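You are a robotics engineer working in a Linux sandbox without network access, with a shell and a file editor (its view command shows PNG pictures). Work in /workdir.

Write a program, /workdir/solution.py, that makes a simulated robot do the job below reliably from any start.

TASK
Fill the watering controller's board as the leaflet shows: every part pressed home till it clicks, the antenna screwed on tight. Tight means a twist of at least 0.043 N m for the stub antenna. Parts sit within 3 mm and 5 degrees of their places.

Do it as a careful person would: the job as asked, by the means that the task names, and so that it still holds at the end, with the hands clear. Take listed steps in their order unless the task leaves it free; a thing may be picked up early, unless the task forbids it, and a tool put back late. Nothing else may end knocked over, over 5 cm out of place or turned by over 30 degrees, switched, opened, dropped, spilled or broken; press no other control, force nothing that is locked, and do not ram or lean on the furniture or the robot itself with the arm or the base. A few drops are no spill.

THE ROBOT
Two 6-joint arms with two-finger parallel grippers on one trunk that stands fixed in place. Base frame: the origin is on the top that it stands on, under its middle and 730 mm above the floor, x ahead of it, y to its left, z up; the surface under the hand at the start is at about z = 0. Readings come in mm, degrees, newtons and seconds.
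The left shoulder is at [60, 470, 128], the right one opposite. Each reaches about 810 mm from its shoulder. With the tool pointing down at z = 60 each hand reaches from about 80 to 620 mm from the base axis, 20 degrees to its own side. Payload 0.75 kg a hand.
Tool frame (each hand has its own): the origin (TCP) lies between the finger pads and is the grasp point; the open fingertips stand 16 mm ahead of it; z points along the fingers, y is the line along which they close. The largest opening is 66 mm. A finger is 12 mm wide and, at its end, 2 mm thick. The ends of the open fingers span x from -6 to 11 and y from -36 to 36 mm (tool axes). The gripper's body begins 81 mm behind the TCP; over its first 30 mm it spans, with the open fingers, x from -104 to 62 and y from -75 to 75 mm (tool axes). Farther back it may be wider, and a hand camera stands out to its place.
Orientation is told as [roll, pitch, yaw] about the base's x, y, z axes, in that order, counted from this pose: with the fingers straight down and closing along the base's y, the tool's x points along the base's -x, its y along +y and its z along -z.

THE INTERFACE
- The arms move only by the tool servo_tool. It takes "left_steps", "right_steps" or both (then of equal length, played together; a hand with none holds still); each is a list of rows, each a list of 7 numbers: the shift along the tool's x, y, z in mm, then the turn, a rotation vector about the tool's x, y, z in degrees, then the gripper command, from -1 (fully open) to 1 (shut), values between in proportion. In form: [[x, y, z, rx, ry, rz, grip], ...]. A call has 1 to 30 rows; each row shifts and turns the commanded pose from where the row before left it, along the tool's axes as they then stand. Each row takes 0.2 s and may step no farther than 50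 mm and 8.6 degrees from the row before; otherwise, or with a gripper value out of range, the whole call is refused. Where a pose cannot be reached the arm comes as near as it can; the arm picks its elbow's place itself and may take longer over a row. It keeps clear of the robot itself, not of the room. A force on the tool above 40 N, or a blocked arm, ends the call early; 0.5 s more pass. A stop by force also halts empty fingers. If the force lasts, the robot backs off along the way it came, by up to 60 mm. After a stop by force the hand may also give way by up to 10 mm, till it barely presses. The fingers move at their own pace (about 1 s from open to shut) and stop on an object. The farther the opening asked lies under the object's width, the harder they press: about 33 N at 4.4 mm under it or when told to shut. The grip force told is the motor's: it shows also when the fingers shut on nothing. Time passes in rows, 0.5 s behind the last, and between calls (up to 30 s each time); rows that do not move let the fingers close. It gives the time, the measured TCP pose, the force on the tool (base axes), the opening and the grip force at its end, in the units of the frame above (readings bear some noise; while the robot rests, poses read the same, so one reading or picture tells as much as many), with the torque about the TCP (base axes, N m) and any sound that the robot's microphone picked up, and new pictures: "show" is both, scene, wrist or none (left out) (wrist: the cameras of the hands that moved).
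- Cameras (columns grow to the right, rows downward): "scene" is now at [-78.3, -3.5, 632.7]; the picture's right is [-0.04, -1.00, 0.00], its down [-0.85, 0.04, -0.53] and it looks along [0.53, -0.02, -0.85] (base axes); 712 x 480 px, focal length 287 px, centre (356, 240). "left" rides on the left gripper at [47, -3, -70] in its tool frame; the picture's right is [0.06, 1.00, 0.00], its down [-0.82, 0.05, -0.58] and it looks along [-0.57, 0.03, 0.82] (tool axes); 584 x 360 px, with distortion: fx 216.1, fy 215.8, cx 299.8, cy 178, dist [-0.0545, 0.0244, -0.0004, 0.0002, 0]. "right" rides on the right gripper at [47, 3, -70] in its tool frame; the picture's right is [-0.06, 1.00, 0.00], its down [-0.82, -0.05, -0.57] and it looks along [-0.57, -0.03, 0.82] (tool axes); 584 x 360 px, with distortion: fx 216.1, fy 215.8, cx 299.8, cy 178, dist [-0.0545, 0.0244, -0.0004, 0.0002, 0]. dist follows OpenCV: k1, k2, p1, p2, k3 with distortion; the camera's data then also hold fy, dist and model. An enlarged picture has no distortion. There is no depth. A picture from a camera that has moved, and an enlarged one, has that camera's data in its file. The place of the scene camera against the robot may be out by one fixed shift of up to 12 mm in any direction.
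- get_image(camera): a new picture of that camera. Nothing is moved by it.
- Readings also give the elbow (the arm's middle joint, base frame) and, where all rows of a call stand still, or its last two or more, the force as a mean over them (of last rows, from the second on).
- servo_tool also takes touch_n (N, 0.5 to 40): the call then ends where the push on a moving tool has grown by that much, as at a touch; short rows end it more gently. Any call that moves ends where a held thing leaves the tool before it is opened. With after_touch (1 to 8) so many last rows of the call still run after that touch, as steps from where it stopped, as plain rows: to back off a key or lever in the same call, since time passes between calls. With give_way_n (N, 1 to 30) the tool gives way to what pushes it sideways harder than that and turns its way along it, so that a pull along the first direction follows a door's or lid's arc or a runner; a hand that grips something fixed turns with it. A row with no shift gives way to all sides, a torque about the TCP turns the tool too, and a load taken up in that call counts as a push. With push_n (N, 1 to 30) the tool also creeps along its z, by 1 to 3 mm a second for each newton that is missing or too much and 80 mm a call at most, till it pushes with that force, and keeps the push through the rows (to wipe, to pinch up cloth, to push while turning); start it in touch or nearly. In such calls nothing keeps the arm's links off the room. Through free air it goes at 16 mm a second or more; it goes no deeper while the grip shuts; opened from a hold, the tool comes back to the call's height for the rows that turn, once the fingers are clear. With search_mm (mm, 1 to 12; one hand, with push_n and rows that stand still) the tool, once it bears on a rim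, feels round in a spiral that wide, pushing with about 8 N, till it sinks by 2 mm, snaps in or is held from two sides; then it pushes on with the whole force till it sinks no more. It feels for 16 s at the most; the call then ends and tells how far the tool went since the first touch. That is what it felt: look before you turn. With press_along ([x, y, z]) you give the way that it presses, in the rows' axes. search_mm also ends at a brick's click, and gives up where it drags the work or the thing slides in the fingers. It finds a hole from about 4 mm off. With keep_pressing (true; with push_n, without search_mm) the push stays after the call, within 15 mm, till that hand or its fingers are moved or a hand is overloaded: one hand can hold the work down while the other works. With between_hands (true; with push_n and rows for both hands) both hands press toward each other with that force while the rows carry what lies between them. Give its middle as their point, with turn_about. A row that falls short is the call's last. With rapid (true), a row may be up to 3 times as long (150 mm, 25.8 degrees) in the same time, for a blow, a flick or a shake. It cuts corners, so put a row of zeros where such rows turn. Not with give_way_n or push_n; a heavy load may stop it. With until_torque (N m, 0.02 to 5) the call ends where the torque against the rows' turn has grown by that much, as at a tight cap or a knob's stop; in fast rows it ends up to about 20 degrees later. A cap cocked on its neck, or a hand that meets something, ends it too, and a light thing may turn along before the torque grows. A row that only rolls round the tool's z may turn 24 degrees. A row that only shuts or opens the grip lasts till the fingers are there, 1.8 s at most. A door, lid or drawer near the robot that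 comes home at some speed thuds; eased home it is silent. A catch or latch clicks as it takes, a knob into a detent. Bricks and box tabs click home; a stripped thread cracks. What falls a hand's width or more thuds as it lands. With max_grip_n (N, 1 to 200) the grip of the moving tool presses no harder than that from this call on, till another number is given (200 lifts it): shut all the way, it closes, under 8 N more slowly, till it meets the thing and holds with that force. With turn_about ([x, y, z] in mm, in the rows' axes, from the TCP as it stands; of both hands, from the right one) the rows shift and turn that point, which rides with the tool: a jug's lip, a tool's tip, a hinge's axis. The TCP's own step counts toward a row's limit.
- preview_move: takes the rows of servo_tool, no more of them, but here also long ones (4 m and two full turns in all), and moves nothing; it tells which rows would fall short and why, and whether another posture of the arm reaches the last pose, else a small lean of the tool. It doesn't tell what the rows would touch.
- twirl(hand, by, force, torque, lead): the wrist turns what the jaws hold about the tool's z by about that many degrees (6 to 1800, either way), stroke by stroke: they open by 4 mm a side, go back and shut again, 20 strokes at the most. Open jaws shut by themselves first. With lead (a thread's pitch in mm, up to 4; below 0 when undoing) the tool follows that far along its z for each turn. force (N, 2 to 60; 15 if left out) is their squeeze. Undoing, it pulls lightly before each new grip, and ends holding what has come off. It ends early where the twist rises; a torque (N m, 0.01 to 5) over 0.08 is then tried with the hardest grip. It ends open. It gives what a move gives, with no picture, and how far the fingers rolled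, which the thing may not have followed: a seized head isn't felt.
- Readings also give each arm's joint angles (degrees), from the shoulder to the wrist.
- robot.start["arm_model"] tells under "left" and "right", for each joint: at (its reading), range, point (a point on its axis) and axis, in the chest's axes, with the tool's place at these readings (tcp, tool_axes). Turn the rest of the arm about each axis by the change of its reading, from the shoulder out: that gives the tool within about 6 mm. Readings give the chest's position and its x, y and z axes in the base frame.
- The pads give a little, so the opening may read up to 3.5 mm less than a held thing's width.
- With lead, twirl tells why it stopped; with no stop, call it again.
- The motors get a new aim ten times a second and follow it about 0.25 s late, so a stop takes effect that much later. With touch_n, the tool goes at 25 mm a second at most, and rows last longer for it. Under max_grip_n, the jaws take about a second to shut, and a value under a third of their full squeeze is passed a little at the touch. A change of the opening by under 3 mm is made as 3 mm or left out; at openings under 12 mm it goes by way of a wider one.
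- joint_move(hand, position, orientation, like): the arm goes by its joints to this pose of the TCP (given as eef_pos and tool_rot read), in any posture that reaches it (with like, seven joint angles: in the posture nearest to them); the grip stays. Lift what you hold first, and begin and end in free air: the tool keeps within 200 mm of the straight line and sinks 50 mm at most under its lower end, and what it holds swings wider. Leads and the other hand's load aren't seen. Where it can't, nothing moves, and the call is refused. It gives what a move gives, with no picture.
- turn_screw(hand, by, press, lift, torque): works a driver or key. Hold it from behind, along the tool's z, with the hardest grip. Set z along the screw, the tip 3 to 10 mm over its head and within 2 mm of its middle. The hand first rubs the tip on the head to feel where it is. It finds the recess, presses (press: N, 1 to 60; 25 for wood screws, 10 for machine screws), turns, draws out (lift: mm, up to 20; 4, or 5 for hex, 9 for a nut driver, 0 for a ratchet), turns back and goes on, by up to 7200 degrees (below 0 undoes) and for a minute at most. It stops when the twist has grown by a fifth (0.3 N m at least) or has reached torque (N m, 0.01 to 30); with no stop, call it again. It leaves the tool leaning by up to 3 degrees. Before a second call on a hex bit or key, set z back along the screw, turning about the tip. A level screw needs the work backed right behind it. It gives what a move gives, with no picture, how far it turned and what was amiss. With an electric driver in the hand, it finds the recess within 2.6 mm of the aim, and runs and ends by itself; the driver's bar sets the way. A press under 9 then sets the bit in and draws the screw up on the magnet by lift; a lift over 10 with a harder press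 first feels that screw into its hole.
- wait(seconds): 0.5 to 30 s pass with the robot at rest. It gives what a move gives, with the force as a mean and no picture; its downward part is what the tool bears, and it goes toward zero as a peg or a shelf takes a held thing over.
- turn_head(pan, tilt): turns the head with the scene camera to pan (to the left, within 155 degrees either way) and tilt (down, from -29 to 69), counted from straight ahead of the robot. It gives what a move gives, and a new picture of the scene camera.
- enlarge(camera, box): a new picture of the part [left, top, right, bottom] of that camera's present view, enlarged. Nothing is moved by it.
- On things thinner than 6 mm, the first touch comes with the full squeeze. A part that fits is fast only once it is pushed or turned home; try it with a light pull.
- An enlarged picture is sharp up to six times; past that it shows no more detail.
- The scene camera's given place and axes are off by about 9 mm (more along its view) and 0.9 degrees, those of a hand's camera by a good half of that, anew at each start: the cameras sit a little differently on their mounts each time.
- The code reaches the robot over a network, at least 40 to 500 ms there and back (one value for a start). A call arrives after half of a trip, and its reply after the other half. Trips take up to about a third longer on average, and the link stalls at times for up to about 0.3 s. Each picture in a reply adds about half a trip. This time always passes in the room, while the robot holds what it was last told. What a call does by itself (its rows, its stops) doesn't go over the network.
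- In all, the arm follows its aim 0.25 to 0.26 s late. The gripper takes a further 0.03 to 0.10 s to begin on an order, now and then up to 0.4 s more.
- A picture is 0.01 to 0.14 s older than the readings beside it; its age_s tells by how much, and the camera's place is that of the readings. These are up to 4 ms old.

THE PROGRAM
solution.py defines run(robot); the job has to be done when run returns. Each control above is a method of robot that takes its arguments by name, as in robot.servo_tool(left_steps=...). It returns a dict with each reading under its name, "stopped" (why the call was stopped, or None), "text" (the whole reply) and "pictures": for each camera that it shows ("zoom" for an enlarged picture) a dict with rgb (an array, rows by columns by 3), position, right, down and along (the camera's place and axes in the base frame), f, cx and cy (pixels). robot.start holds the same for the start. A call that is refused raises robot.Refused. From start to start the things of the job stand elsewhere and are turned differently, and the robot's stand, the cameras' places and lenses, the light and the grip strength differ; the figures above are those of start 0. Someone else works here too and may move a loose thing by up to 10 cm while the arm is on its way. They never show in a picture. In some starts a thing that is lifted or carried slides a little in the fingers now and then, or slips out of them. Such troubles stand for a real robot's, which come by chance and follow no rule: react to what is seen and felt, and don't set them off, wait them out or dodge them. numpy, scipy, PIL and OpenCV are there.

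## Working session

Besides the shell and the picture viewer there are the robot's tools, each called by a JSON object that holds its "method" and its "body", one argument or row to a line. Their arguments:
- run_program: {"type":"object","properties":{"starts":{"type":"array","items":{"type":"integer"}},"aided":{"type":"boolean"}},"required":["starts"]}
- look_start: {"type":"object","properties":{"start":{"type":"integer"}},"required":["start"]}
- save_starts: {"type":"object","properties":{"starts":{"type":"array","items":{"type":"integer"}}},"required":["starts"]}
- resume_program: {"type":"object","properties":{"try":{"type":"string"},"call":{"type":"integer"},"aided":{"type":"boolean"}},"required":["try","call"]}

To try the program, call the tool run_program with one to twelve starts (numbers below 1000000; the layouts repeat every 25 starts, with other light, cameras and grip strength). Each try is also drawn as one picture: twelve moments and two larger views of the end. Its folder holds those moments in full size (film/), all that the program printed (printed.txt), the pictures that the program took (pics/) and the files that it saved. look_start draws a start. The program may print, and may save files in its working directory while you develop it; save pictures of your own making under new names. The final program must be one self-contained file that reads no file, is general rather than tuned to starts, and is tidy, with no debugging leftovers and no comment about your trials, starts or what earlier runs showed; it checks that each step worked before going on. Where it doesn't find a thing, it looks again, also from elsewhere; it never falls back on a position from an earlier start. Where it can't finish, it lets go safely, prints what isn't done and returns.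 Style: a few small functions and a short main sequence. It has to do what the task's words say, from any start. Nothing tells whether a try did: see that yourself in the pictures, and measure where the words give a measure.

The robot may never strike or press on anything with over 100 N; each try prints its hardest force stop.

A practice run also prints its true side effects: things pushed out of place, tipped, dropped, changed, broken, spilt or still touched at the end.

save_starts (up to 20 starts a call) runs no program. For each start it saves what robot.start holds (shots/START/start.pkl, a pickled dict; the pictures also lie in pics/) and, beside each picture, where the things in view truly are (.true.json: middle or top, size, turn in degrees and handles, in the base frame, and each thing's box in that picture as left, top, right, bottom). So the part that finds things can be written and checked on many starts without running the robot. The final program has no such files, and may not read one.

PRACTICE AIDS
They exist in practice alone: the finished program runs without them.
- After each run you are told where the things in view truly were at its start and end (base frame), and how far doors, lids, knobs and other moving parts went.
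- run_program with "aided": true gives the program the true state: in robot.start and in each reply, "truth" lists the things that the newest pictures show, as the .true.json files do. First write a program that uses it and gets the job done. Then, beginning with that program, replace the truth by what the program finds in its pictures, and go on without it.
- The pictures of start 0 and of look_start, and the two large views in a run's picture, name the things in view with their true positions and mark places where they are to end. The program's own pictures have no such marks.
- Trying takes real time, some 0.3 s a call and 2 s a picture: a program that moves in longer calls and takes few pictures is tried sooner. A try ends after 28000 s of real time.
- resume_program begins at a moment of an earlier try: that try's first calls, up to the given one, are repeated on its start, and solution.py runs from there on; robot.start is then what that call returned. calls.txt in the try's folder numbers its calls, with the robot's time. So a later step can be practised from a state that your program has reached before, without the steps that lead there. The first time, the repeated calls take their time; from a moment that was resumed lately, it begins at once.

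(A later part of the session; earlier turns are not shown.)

```bash
cd /workdir && ls src && wc -l src/*
```

```text
a_geom.py
b_shapes.py
c_vision.py
d_kine.py
e_robot.py
f_calibrate.py
g_search.py
h_plan.py
i_bench.py
j_work.py
k_seat.py
  166 src/a_geom.py
  142 src/b_shapes.py
  279 src/c_vision.py
   94 src/d_kine.py
  213 src/e_robot.py
  105 src/f_calibrate.py
  144 src/g_search.py
  181 src/h_plan.py
  140 src/i_bench.py
  210 src/j_work.py
  203 src/k_seat.py
 1877 total
```

```bash
cd /workdir && cat src/a_*.py src/b_*.py src/c_*.py
```

```text
"""Fill the watering controller's board in the leaflet's order.

Every thing is described by a few convex solids. Pictures are fitted to these shapes,
which gives each pose against the camera; grips and moves are planned on the same
shapes. Lengths are in mm, poses are 4 x 4 matrices, and a_b is the pose of b in a.
"""
import contextlib
import functools
import itertools
import re
from dataclasses import dataclass, field

import cv2
import numpy as np
from numpy.linalg import inv, norm
from scipy.optimize import least_squares
from scipy.spatial import ConvexHull
from scipy.spatial.transform import Rotation


# ---------------------------------------------------------------- poses

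UP = np.array([0, 0, 1.0])


def pose(at=(0, 0, 0), turn=np.eye(3)):
    T = np.eye(4)
    T[:3, :3], T[:3, 3] = turn, at
    return T


def rot(vector):
    """Rotation matrix of a rotation vector in degrees."""
    return cv2.Rodrigues(np.radians(np.array(vector, float)))[0]


def rotvec(R):
    return Rotation.from_matrix(R[:3, :3]).as_rotvec(degrees=True)


def apply(T, points):
    return np.asarray(points, float) @ T[:3, :3].T + T[:3, 3]


def shifted(T, by):
    return pose(T[:3, 3] + by, T[:3, :3])


def offset(A, B):
    """The shift and the turn that take pose B to pose A."""
    return np.r_[A[:3, 3] - B[:3, 3], rotvec(A[:3, :3] @ B[:3, :3].T)]


def nudged(T, by):
    return pose(T[:3, 3] + by[:3], rot(by[3:]) @ T[:3, :3])


def apart(A, B):
    """Distance and angle between two poses."""
    return norm(offset(A, B).reshape(2, 3), axis=1)


def unit(v):
    return v / np.maximum(norm(v, axis=-1, keepdims=True), 1e-9)


def turn_onto(a, b):
    """The smallest rotation that takes direction a to direction b."""
    axis = np.cross(a, b)
    angle = np.degrees(np.arctan2(norm(axis), np.dot(a, b)))
    return rot(angle * (unit(axis) if norm(axis) > 1e-6 else np.array([1.0, 0, 0])))


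def squared(T):
    """The pose of a round thing with its x axis level, as its turn about its own axis is of no account."""
    across = unit(np.cross(UP, T[:3, 2]) if abs(T[2, 2]) < 0.98 else np.cross([0, 1, 0], T[:3, 2]))
    return pose(T[:3, 3], np.c_[across, np.cross(T[:3, 2], across), T[:3, 2]])


def sigmoid(x):
    return 0.5 + 0.5 * np.tanh(0.5 * x)


# ---------------------------------------------------------------- solids

class Solid:
    """The convex hull of some corners, in one colour. Marks along its edges serve the fits."""

    def __init__(self, corners, colour, marked=True):
        self.corners, self.colour, self.marked = np.array(corners, float), colour, marked
        hull = ConvexHull(self.corners)
        self.planes, face = np.unique(hull.equations.round(5) + 0.0, axis=0, return_inverse=True)
        edges = [(*np.delete(hull.simplices[i], k), face[i], face[j])
                 for i, near in enumerate(hull.neighbors) for k, j in enumerate(near)
                 if i < j and face[i] != face[j]]
        self.ends, sides = np.array(edges)[:, :2], np.array(edges)[:, 2:]
        self.sides = self.planes[sides, :3]
        self.middle = (self.corners.min(0) + self.corners.max(0)) / 2
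        self.radius = norm(self.corners - self.middle, axis=1).max()

    def moved(self, T):
        other = object.__new__(Solid)
        other.__dict__.update(self.__dict__)
        normals = self.planes[:, :3] @ T[:3, :3].T
        other.planes = np.c_[normals, self.planes[:, 3] - normals @ T[:3, 3]]
        other.corners, other.middle = apply(T, self.corners), apply(T, self.middle)
        other.sides = self.sides @ T[:3, :3].T
        return other

    def marks(self, spacing):
        """Points along the edges: the edge of each and the share of the way along it."""
        length = norm(self.corners[self.ends[:, 1]] - self.corners[self.ends[:, 0]], axis=1)
        count = np.maximum(np.round(length / spacing).astype(int), 1)
        edge = np.repeat(np.arange(len(count)), count)
        return edge, (np.arange(count.sum()) - (np.cumsum(count) - count)[edge] + 0.5) / count[edge]

    def along(self, edge, share):
        a, b = self.corners[self.ends[edge, 0]], self.corners[self.ends[edge, 1]]
        return a + (b - a) * share[:, None], b - a

    def distance(self, points):
        """Signed distance of points from the solid (a lower bound near its corners)."""
        return (points @ self.planes[:, :3].T + self.planes[:, 3]).max(-1)


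def prism(outline, z0, z1, colour, marked=True):
    return Solid([(x, y, z) for z in (z0, z1) for x, y in outline], colour, marked)


def box(x, y, width, depth, z0, z1, colour, corner=0.0, marked=True):
    """A box around (x, y); its upright edges may be rounded with the radius `corner`."""
    outline = []
    for k, (sx, sy) in enumerate(((1, 1), (-1, 1), (-1, -1), (1, -1))):
        for angle in np.radians(90 * k + np.array([0, 30, 60, 90] if corner else [0])):
            outline.append((x + sx * (width / 2 - corner) + corner * np.cos(angle),
                            y + sy * (depth / 2 - corner) + corner * np.sin(angle)))
    return prism(outline, z0, z1, colour, marked)


def disc(x, y, across, z0, z1, colour, marked=True):
    angles = np.radians(np.arange(0, 360, 15))
    radius = across / 2 * 1.005
    return prism(np.c_[x + radius * np.cos(angles), y + radius * np.sin(angles)], z0, z1, colour, marked)


def edge_points(solids, spacing):
    return np.vstack([s.along(*s.marks(spacing))[0] for s in solids] + [s.corners for s in solids])


def moved(solids, T):
    return [s.moved(T) for s in solids]


def cast(solids, eye, rays):
    """For unit rays from the eye: the solid that each meets first (or -1) and how far off."""
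    first, depth = np.full(len(rays), -1), np.full(len(rays), np.inf)
    for k, s in enumerate(solids):
        to = s.middle - eye
        near = np.flatnonzero(rays @ to > np.sqrt(max(to @ to - s.radius ** 2, 0)) - 1e-6)
        if len(near):
            slope = s.planes[:, :3] @ rays[near].T + 1e-12
            reach = -(s.planes[:, :3] @ eye + s.planes[:, 3])[:, None] / slope
            enter = np.where(slope < 0, reach, 0).max(0)
            hit = (enter < np.where(slope > 0, reach, np.inf).min(0)) & (enter < depth[near])
            first[near[hit]], depth[near[hit]] = k, enter[hit]
    return first, depth


# ---------------------------------------------------------------- the kit

# Tinted surfaces: hue, least strength, spread of hue.
HUES = {'red': (20, 0.5, 20), 'blue': (-102, 0.45, 25), 'indigo': (-80, 0.4, 38), 'green': (162, 0.4, 22),
        'purple': (-65, 0.25, 24), 'yellow': (75, 0.5, 14), 'teal': (-145, 0.35, 22), 'orange': (50, 0.65, 15),
        'pink': (-2, 0.3, 20), 'board': (180, 0.25, 30), 'brass': (65, 0.4, 20)}
# Grey surfaces: range of brightness, most tinge, and how well any tone may suit them in glare.
GREYS = {'black': (-9, -0.55, 0.55, 0), 'dark': (-9, -0.2, 0.45, 0), 'light': (-0.3, 9, 0.3, 0.1),
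         'bright': (0.1, 9, 0.35, 0.3), 'grey': (-9, 9, 0.35, 0), 'gloss': (-9, -0.4, 0.3, 0.4),
         'steel': (-0.8, 9, 0.5, 0.5), 'screen': (-9, -0.4, 9, 0.5), 'any': (-9, 9, 9, 1)}
FINISHES = {'ribbed': 1, 'smooth': -1}  # grey surfaces told by their fine detail

BOARD_TOP, MAT_TOP = 24.0, 11.0
PLUG = 8.0  # height of a plug, which is also how deep it goes home
DECK = 9.6  # top of a module's circuit board


def resting_poses(solids):
    """The poses in which a shape lies on level ground at z = 0, each with its tipping angle."""
    corners = np.vstack([s.corners for s in solids if np.ptp(s.corners, axis=0).min() > 0.5])
    weight = np.average([s.middle for s in solids], 0, [ConvexHull(s.corners).volume for s in solids])
    rests = []
    for plane in Solid(corners, 'any').planes:
        T = pose(-plane[3] * UP, turn_onto(plane[:3], -UP))
        points, centre = apply(T, corners), apply(T, weight)
        foot = points[points[:, 2] < 0.02, :2] - centre[:2]
        if np.linalg.svd(foot - foot.mean(0))[1][-1] > 0.5:
            margin = np.degrees(np.arctan2(-ConvexHull(foot).equations[:, 2].max(), centre[2]))
            if margin > 3:
                rests.append((T, margin))
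    return sorted(rests, key=lambda rest: -rest[0][2, 2])


@dataclass
class Kind:
    """A kind of part. Its frame has z up from the plug's tip, and is the board's once seated."""
    solids: list
    holds: list  # the solids that may be gripped, first the one by which it is pressed home
    seats: list
    outline: tuple
    sockets: list
    colour: str
    depth: float = PLUG  # how far it goes down from where it meets its socket
    sits: float = 0.0  # height over the board once it is home
    round: bool = False
    turns: tuple = (0,)  # the turns about its z in which it is the same to its socket
    upright: int = 50  # how far the hand may lean against it while pressing it home

    def __post_init__(self):
        self.handle, self.corners = self.holds[0], np.vstack([s.corners for s in self.solids])
        self.middle = (self.corners.min(0) + self.corners.max(0)) / 2
        self.radius = norm(self.corners - self.middle, axis=1).max()
        self.skin = edge_points(self.solids, 4)
        self.bulk = [s for s in self.solids if np.ptp(s.corners[:, :2], axis=0).min() > 0.5]  # without side markings
        self.rests = resting_poses(self.solids)
        if self.round:
            self.rests = list({round(T[2, 2], 1): (squared(T), margin) for T, margin in self.rests}.values())


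def module(size, colour, pins, seats, handle, *others):
    """A circuit board with a plug under each end; `pins` counts their columns, near end first."""
    plugs, sockets = [], []
    for side, count in zip((-1, 1), pins):
        offset, length = side * (max(size) / 2 - 5.5), count * 2.54 + 0.3
        x, y, w, d = (0, offset, length, 5.1) if size[1] > size[0] else (offset, 0, 5.1, length)
        plugs.append(box(x, y, w, d, 0, PLUG, 'black'))
        sockets.append(box(x, y, w + 4.2, d + 4.2, 0, 8.2, 'black'))
    solids = [box(0, 0, *size, PLUG, DECK, colour, 1.5), handle, *others, *plugs]
    return Kind(solids, [handle, solids[0]], seats, np.add(size, 1.6), sockets, colour)


def block(body, plug, colour, socket, seats, outline, *others):
    """A plain body on one plug. It can also be taken lengthwise, by its top and its plug's tip."""
    handle, core = box(0, 0, *body, plug[2], 21, colour, 1.0), box(0, 0, *plug[:2], 0, 21, colour)
    return Kind([handle, box(0, 0, *plug[:2], 0, plug[2], colour), *others], [handle, core], seats, outline,
                [box(0, 0, plug[0] + 4.3, plug[1] + 4.3, 0, plug[2] + 0.2, socket)], colour, plug[2], turns=(0, 180))


def label(x, y, width, depth):
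    return box(x, y, width, depth, DECK, DECK + 0.02, 'any', marked=False)


def lid(x, y, width, depth, top):
    return box(x, y, width, depth, top - 0.05, top + 0.02, 'bright', 1.2, marked=False)


COLUMNS = (-112, -68, -24, 20)
KNOB, SLEEVE = disc(0, 0, 18.2, 0, 16, 'ribbed'), disc(0, 0, 12.6, 13, 30, 'dark')
KINDS = {
    'terminal block': block((20, 12), (18, 9, 8), 'green', 'green', [(x, 72) for x in COLUMNS], (23.6, 14.6),
                            *(box(x, y, 3.5, 0.1, 10.6, 14.5, 'dark') for x in (-6, 0, 6) for y in (-6, 6)),
                            *(disc(x, 0, 4.2, 21, 21.05, 'steel', False) for x in (-6, 0, 6))),
    'fuse': block((26, 12), (24, 10, 9), 'pink', 'black', [(64, 72)], (29.6, 15.6)),
    'relay': module((26, 46), 'red', (3, 6), [(x, 26) for x in COLUMNS],
                    box(0, 2, 15.5, 19, DECK, 23.6, 'indigo'), label(0, -19, 19, 5)),
    'wireless board': module((26, 48), 'gloss', (5, 2), [(108, 24)],
                             box(0, 4, 17, 22, DECK, 17.6, 'steel', 1.2), lid(0, 4, 17, 22, 17.6),
                             label(0, -20, 14, 5)),
    'power module': module((24, 42), 'yellow', (7, 4), [(64, 26)], box(0, 1, 16, 16, DECK, 22.6, 'black'),
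                           disc(-5, 15, 7, DECK, 19.4, 'blue'), disc(5, 15, 7, DECK, 19.4, 'blue')),
    'soil board': module((22, 34), 'light', (2, 5), [(-17, -50)], box(0, 6, 10, 10, DECK, 18.6, 'blue'),
                         box(0, -5.4, 5, 5, DECK, 10.8, 'black')),
    'clock board': module((26, 38), 'blue', (5, 3), [(-60, -50)], disc(0, 4, 23, DECK, 15.1, 'black'),
                          disc(0, 4, 20, 15.1, 17.5, 'any'), label(0, -15, 21, 5)),
    'main controller': module((34, 60), 'purple', (7, 10), [(-108, -46)],
                              box(0, 4, 20, 22, DECK, 17.6, 'steel', 1.2), lid(0, 4, 20, 22, 17.6),
                              box(0, 25, 9, 7.5, DECK, 12.8, 'grey', 1.2)),
    'alarm': module((32, 22), 'orange', (3, 2), [(104, -27)], disc(0, 2.5, 14.9, DECK, 18.4, 'screen'),
                    label(0, -7.5, 20, 4)),
    'display': module((46, 38), 'teal', (5, 9), [(36, -50)], box(0, 2.5, 40, 27, DECK, 16.2, 'screen')),
    'knob': Kind([KNOB, disc(0, 0, 18.2, 16, 16.02, 'grey', False), disc(0, 0, 12, 16, 16.04, 'smooth', False),
                  disc(0, 0, 18.2, -0.02, 0, 'grey', False), disc(0, 0, 6.5, -0.04, 0, 'dark')],
                 [KNOB], [(82, -68), (118, -68)], (17.6, 17.6),
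                 [box(0, 0, 13, 13, 0, 6.5, 'light'), disc(0, 0, 5.8, 6.5, 16.7, 'light')], 'ribbed', 9.2, 7.5, True,
                 (0, 90, 180, 270), 20),
    'antenna': Kind([disc(0, 0, 15.8, 0, 13, 'brass'), SLEEVE, disc(0, 0, 8.6, 30, 62, 'dark')], [SLEEVE], [(108, 73)],
                    (15.6, 15.6), [disc(0, 0, 9.4, 0, 7, 'brass', False), disc(0, 0, 6.3, 7, 14, 'brass', False)],
                    'black', 7, 7, True, (0, 90, 180, 270), 0),
}


def board_solids():
    """The empty carrier board; its frame lies on the green face, x right and y away from the robot."""
    solids = [box(0, 0, 270, 184, -1.6, 0, 'board', 4), box(0, 0, 286, 200, -11.6, -7.6, 'any', 10, False)]
    for kind in KINDS.values():
        w, d = kind.outline
        for x, y in kind.seats:
            solids += moved(kind.sockets, pose((x, y, 0)))
            for side in (-1, 1):
                solids += [box(x + side * w / 2, y, 0.02, d, 0, 0.01, 'line'),
                           box(x, y + side * d / 2, w, 0.02, 0, 0.01, 'line')]
    return solids


BOARD = board_solids()
MAT = [box(0, 0, 800, 320, -MAT_TOP, 0, 'any')]
HOLDER = [box(0, 0, 44, 44, 0, 4, 'dark', 3), box(0, 0, 33.5, 33.5, 4, 14, 'dark')]
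IN_HOLDER = pose((0, 0, 4))
KINDS['holder'] = Kind(HOLDER + moved(KINDS['antenna'].solids, IN_HOLDER), HOLDER, [], (), [], 'dark')
KINDS['holder'].rests = KINDS['holder'].rests[:1]


# ---------------------------------------------------------------- pictures

CONTRAST = np.float32([0.6, 0.6, 1, 0])  # how much each of a pixel's tones counts toward an edge


class View:
    """A picture without distortion, its colours balanced so that the bench is a grey of 1."""

    def __init__(self, picture, grey):
        self.picture, self.grey = picture, grey
        self.f, self.centre = picture['f'], np.array([picture['cx'] - 0.5, picture['cy'] - 0.5])
        self.rgb = picture['rgb'].astype(np.float32) / np.float32(grey)
        self.size = np.array(self.rgb.shape[1::-1])
        self.rough = roughness(self.rgb)
        self.tones = self.softened(0.7)

    def softened(self, blur):
        return np.dstack([tones(cv2.GaussianBlur(self.rgb, (0, 0), blur)), self.rough])

    def around(self, point, radius):
        """The part of the picture near a point, balanced on the bench right there."""
        low, high = (np.clip(self.pixels(point) + way * radius * self.f / point[2], 10 + 10 * way,
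                             self.size - 10 + 10 * way).astype(int) for way in (-1, 1))
        rgb = self.picture['rgb'][low[1]:high[1], low[0]:high[0]]
        cx, cy = self.centre + 0.5 - low
        return View(dict(self.picture, rgb=rgb, cx=cx, cy=cy), bench_grey(rgb, self.grey))

    def pixels(self, points):
        points = np.asarray(points, float)
        return self.centre + self.f * points[..., :2] / np.maximum(points[..., 2:], 1)

    def rays(self, pixels):
        flat = (np.asarray(pixels, float) - self.centre) / self.f
        return unit(np.concatenate([flat, np.ones_like(flat[..., :1])], -1))

    def shows(self, pixels, margin=0):
        return ((pixels >= margin) & (pixels <= self.size - 1 - margin)).all(-1)


def sampled(image, pixels):
    return cv2.remap(image, np.float32(pixels), None, cv2.INTER_LINEAR, borderMode=cv2.BORDER_REPLICATE)


def camera_pose(picture):
    axes = np.c_[picture['right'], picture['down'], picture['along']]
    return pose(picture['position'], Rotation.from_matrix(axes).as_matrix())


def tones(rgb):
    """Two chroma values and the logarithm of the brightness."""
    r, g, b = np.moveaxis(np.float32(rgb), -1, 0)
    level = (r + g + b) / 3 + 0.12
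    return np.stack([(r - g) / level, (r + g - 2 * b) / (np.float32(1.732) * level), np.log(level / 1.12)], -1)


def roughness(rgb):
    """The strength of fine detail, as a multiple of the picture's grain."""
    light = np.log(rgb.mean(2) + np.float32(0.12))
    detail = cv2.GaussianBlur(light, (0, 0), 0.6) - cv2.GaussianBlur(light, (0, 0), 1.6)
    strength = cv2.GaussianBlur(abs(detail), (0, 0), 1.8)
    return strength / max(np.percentile(strength[::3, ::3], 25), 0.002)


def bench_grey(rgb, usual=None):
    """The colour of the plain surfaces in a picture; the usual one where there are too few."""
    pixels = np.float32(rgb[::3, ::3]).reshape(-1, 3) + 1
    balanced = pixels if usual is None else pixels / usual
    level = balanced.mean(1)
    plain = (np.ptp(balanced, axis=1) < 0.4 * level) & (level > np.percentile(level, 35))
    return np.median(pixels[plain], axis=0) if usual is None or plain.mean() > 0.25 else usual


def likeness(tone, colour):
    """How well these tones suit a surface of that colour, from 0 to 1, in shade or glare."""
    strength, light = np.hypot(tone[..., 0], tone[..., 1]), tone[..., 2]
    if colour in FINISHES:
        return sigmoid(FINISHES[colour] * (tone[..., 3] - 2.8) / 0.4) * sigmoid((0.35 - strength) / 0.05)
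    if colour in GREYS:
        low, high, tinge, least = GREYS[colour]
        like = sigmoid((light - low) / 0.1) * sigmoid((high - light) / 0.1) * sigmoid((tinge - strength) / 0.05)
        return np.maximum(like, least * sigmoid((max(tinge, 0.3) - strength) / 0.05))
    hue, weakest, spread = HUES[colour]
    weakest = np.maximum(weakest * np.exp(-1.6 * np.maximum(light + 0.5, 0)), 0.13)
    off = (np.degrees(np.arctan2(tone[..., 1], tone[..., 0])) - hue + 180) % 360 - 180
    return sigmoid((strength - weakest) / (0.2 * weakest)) * np.exp(-0.5 * (off / spread) ** 4)


# ---------------------------------------------------------------- fitting shapes to edges

@dataclass
class Edges:
    """Marks on a shape's visible edges, and the evidence for an edge on a line across each."""
    points: np.ndarray
    pixels: np.ndarray
    normals: np.ndarray
    evidence: np.ndarray
    weight: np.ndarray
    source: np.ndarray


def visible_marks(view, solids, cam_thing, hiding, spacing):
    """Marks on the edges that the camera sees, with the solids on their inner and outer side."""
    eye, found = inv(cam_thing)[:3, 3], []
    for k, s in enumerate(solids):
        middle = apply(cam_thing, s.middle)
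        if s.marked and view.shows(view.pixels(middle), -1.5 * view.f * s.radius / max(middle[2], 1)):
            gap = spacing * norm(middle) / view.f
            edge, share = s.marks(gap)
            points, way = s.along(edge, share)
            facing = (s.sides[edge] * (eye - points)[:, None]).sum(2) > 0
            sharp = (s.sides[edge].prod(1).sum(1) < 0.5) & (s.colour != 'line')
            keep = facing.any(1) & (sharp | ~facing.all(1))
            found.append(np.c_[points, way, s.sides[edge].sum(1), np.minimum(norm(way, axis=1) / gap, 1),
                               np.full(len(edge), k), edge, share][keep])
    found = np.vstack(found) if found else np.zeros((0, 13))
    found = found[view.shows(view.pixels(apply(cam_thing, found[:, :3])), 3)]
    points, way = found[:, :3], unit(found[:, 3:6])
    sight = unit(points - eye)
    out = unit(np.cross(sight, way))
    out *= np.where((out * found[:, 6:9]).sum(1) < 0, -1, 1)[:, None]
    far = norm(points - eye, axis=1)
    everything = solids + moved(hiding, inv(cam_thing))
    aside = out * 1.5 / view.f
    first, depth = cast(everything, eye, np.vstack([sight, unit(sight - aside), unit(sight + aside)]))
    first, depth = first.reshape(3, -1), depth.reshape(3, -1)
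    keep = (depth[0] > far - 0.15) & (first[1:] < len(solids)).all(0)
    return found[keep], out[keep], first[1, keep], first[2, keep]


def find_edges(view, solids, cam_thing, hiding, reach, spacing):
    found, out, inner, outer = visible_marks(view, solids, cam_thing, hiding, spacing)
    if len(found) < 8:
        return None
    points = found[:, :3]
    pixels = view.pixels(apply(cam_thing, points))
    tangents = unit(view.pixels(apply(cam_thing, points + 0.1 * unit(found[:, 3:6]))) - pixels)
    normals = tangents[:, ::-1] * [1, -1]
    outward = view.pixels(apply(cam_thing, points + 0.1 * out)) - pixels
    normals *= np.where((normals * outward).sum(1) < 0, -1, 1)[:, None]
    line = pixels[:, None] + np.arange(-reach - 3, reach + 4)[None, :, None] * normals[:, None]
    tone = sum(sampled(view.tones, line + side * tangents[:, None]) for side in (-1.5, 0, 1.5)) / 3

    def across(values, by):
        return values[:, 3 + by:values.shape[1] - 3 + by]

    def suits(solid_index, by):
        result = np.zeros((len(points), 2 * reach + 1))
        for colour in set(colours[solid_index]) - {None, 'line'}:
            rows = colours[solid_index] == colour
            result[rows] = likeness(across(tone, by)[rows], colour)
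        return result

    colours = np.array([s.colour for s in solids] + [None])
    step = norm((across(tone, 1) - across(tone, -1)) * CONTRAST, axis=2)
    inside, outside = suits(inner, -3), np.where(outer[:, None] < 0, 1 - 0.7 * suits(inner, 3), suits(outer, 3))
    crease = colours[inner] == colours[outer]
    evidence = step / (step + 0.08) * (0.25 + 0.75 * inside) * (0.4 + 0.6 * outside)
    printed = colours[found[:, 10].astype(int)] == 'line'
    light = tone[..., 2]
    ridge = np.maximum(across(light, 0) - np.maximum(across(light, -3), across(light, 3)), 0)
    evidence[printed] = (ridge / (ridge + 0.25))[printed]
    sharpness = np.where(printed[:, None], across(light, 0), step)
    peak = (sharpness >= np.roll(sharpness, 1, 1)) & (sharpness > np.roll(sharpness, -1, 1))
    before, after = np.roll(sharpness, 1, 1), np.roll(sharpness, -1, 1)
    exact = np.arange(-reach, reach + 1) + np.clip(
        0.5 * (before - after) / np.minimum(before - 2 * sharpness + after, -1e-6), -0.5, 0.5)
    peak[:, [0, -1]] = False
    weight = found[:, 9] * np.where(crease & ~printed, 0.35, 1)
    return Edges(points, pixels, normals, np.stack([evidence * peak * view.shows(across(line, 0)), exact]),
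                 weight, found[:, 10:])


def match_edges(view, edges, cam_thing, blur):
    """For each mark the likeliest edge: the miss in pixels, its trust, and the miss's slopes."""
    points = apply(cam_thing, edges.points)
    miss = edges.evidence[1] - ((view.pixels(points) - edges.pixels) * edges.normals).sum(1)[:, None]
    trust = edges.evidence[0] ** 2 * np.exp(-0.5 * (miss / blur) ** 2)
    rows, best = np.arange(len(points)), trust.argmax(1)
    pull = np.c_[edges.normals, -(edges.normals * points[:, :2]).sum(1) / points[:, 2]] * view.f / points[:, 2:]
    slopes = np.c_[pull, np.radians(np.cross(points - cam_thing[:3, 3], pull))]
    return miss[rows, best], trust[rows, best] / (trust[rows, best] + 0.04), slopes


@dataclass
class Fit:
    pose: np.ndarray
    score: float = 0.0
    marks: float = 0.0
    spread: np.ndarray = field(default_factory=lambda: 1e4 * np.eye(6))  # covariance of `offset`
    merit: float = 0.0


def doubt(shift, turn, up=UP, height=None, tilt=None):
    """What is known of a pose beforehand: to so many mm and degrees, and better against `up`."""
    along, prior = np.outer(up, up), np.zeros((6, 6))
    prior[:3, :3] = along / (height or shift) ** 2 + (np.eye(3) - along) / shift ** 2
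    prior[3:, 3:] = along / turn ** 2 + (np.eye(3) - along) / (tilt or turn) ** 2
    return prior


def fit(view, solids, guess, reach, prior, hiding=(), spacing=7):
    """Refine a pose in the camera's frame; its edges may lie up to `reach` pixels off."""
    T, hiding = guess, list(hiding)
    for reach in [r for r in (reach, reach // 2) if r > 4] + [4, 3]:
        edges = find_edges(view, solids, T, hiding, reach, spacing)
        if edges is None:
            return Fit(guess)
        for blur in np.maximum(reach * np.array([0.6, 0.45, 0.35, 0.25]), 0.8):
            miss, trust, slopes = match_edges(view, edges, T, blur)
            weight = trust * edges.weight / (1 + (miss / blur) ** 2) / blur ** 2 * 0.25
            normal = slopes.T @ (slopes * weight[:, None]) + prior
            step = np.linalg.solve(normal, slopes.T @ (weight * miss) - prior @ offset(T, guess))
            T = pose(T[:3, 3] + step[:3], rot(step[3:]) @ T[:3, :3])
    trust = match_edges(view, edges, T, 0.8)[1]
    return Fit(T, np.average(trust, weights=edges.weight), edges.weight.sum(), inv(normal))


# ---------------------------------------------------------------- searching

def edge_directions(image, faint):
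    """Cosine and sine of twice each edge's direction; edges under `faint` fade out."""
    gx, gy = (np.atleast_3d(cv2.Sobel(image, cv2.CV_32F, *order, scale=0.25)) for order in ((1, 0), (0, 1)))
    xx, yy, xy = (gx * gx).sum(2), (gy * gy).sum(2), (gx * gy).sum(2)
    return (xx - yy) / (xx + yy + faint ** 2), 2 * xy / (xx + yy + faint ** 2)


class Patch:
    """A coarse cut-out of a view, against which a shape is tried in many poses."""

    def __init__(self, view, point, radius, grain=1.0):
        self.view, self.step = view, max(grain * view.f / point[2], 1.0)
        ticks = np.arange(-int(radius / grain), int(radius / grain) + 1) * self.step
        self.grid = view.pixels(point) + np.stack(np.meshgrid(ticks, ticks), -1)
        self.tones = sampled(view.softened(0.4 * self.step), self.grid)
        self.known = np.float32(view.shows(self.grid))
        self.votes = {}
        self.lines = [line * self.known for line in edge_directions(self.tones * CONTRAST, 0.1)]

    def hide(self, solids):
        first = cast(solids, np.zeros(3), self.view.rays(self.grid).reshape(-1, 3))[0]
        self.known *= first.reshape(self.known.shape) < 0
        self.lines = [line * self.known for line in self.lines]

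    def vote(self, colour):
        if colour not in self.votes:
            like = likeness(self.tones, colour)
            common = np.average(like, weights=self.known + 1e-6)
            self.votes[colour] = np.float32(np.log((0.9 * like + 0.1) / (0.9 * max(common, 0.2) + 0.1)) * self.known)
        return self.votes[colour]

    def scores(self, solids, cam_thing):
        """The shape's score at every shift within the patch, and where in that it stands now."""
        view = self.view
        corners = view.pixels(apply(cam_thing, np.vstack([s.corners for s in solids])))
        low = np.clip((corners.min(0) - self.grid[0, 0]) / self.step - 1, 0, len(self.grid) - 2).astype(int)
        high = np.clip((corners.max(0) - self.grid[0, 0]) / self.step + 3, low + 2, len(self.grid)).astype(int)
        pixels = self.grid[low[1]:high[1], low[0]:high[0]]
        thing_cam = inv(cam_thing)
        first = cast(solids, thing_cam[:3, 3], view.rays(pixels).reshape(-1, 3) @ thing_cam[:3, :3].T)[0]
        colours = sorted({s.colour for s in solids})
        drawn = np.array([colours.index(s.colour) for s in solids] + [-1])[first].reshape(pixels.shape[:2])
        areas = np.float32(drawn[..., None] == np.arange(len(colours)))
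        layers = [(self.vote(c), areas[..., k]) for k, c in enumerate(colours)]
        layers += [(3 * seen, line) for seen, line in zip(self.lines, edge_directions(areas, 0.4))]
        return sum(cv2.matchTemplate(seen, drawing, cv2.TM_CCORR) for seen, drawing in layers), low

    def score(self, solids, cam_thing):
        scores, (column, row) = self.scores(solids, cam_thing)
        return scores[row, column]

    def best_place(self, solids, cam_thing):
        """Slide the shape over the patch: the best score, and the pose carried to that place."""
        scores, now = self.scores(solids, cam_thing)
        _, score, _, place = cv2.minMaxLoc(scores)
        centre = self.view.pixels(cam_thing[:3, 3])
        swing = turn_onto(*self.view.rays([centre, centre + (place - now) * self.step]))
        return score, pose(turn=swing) @ cam_thing
```

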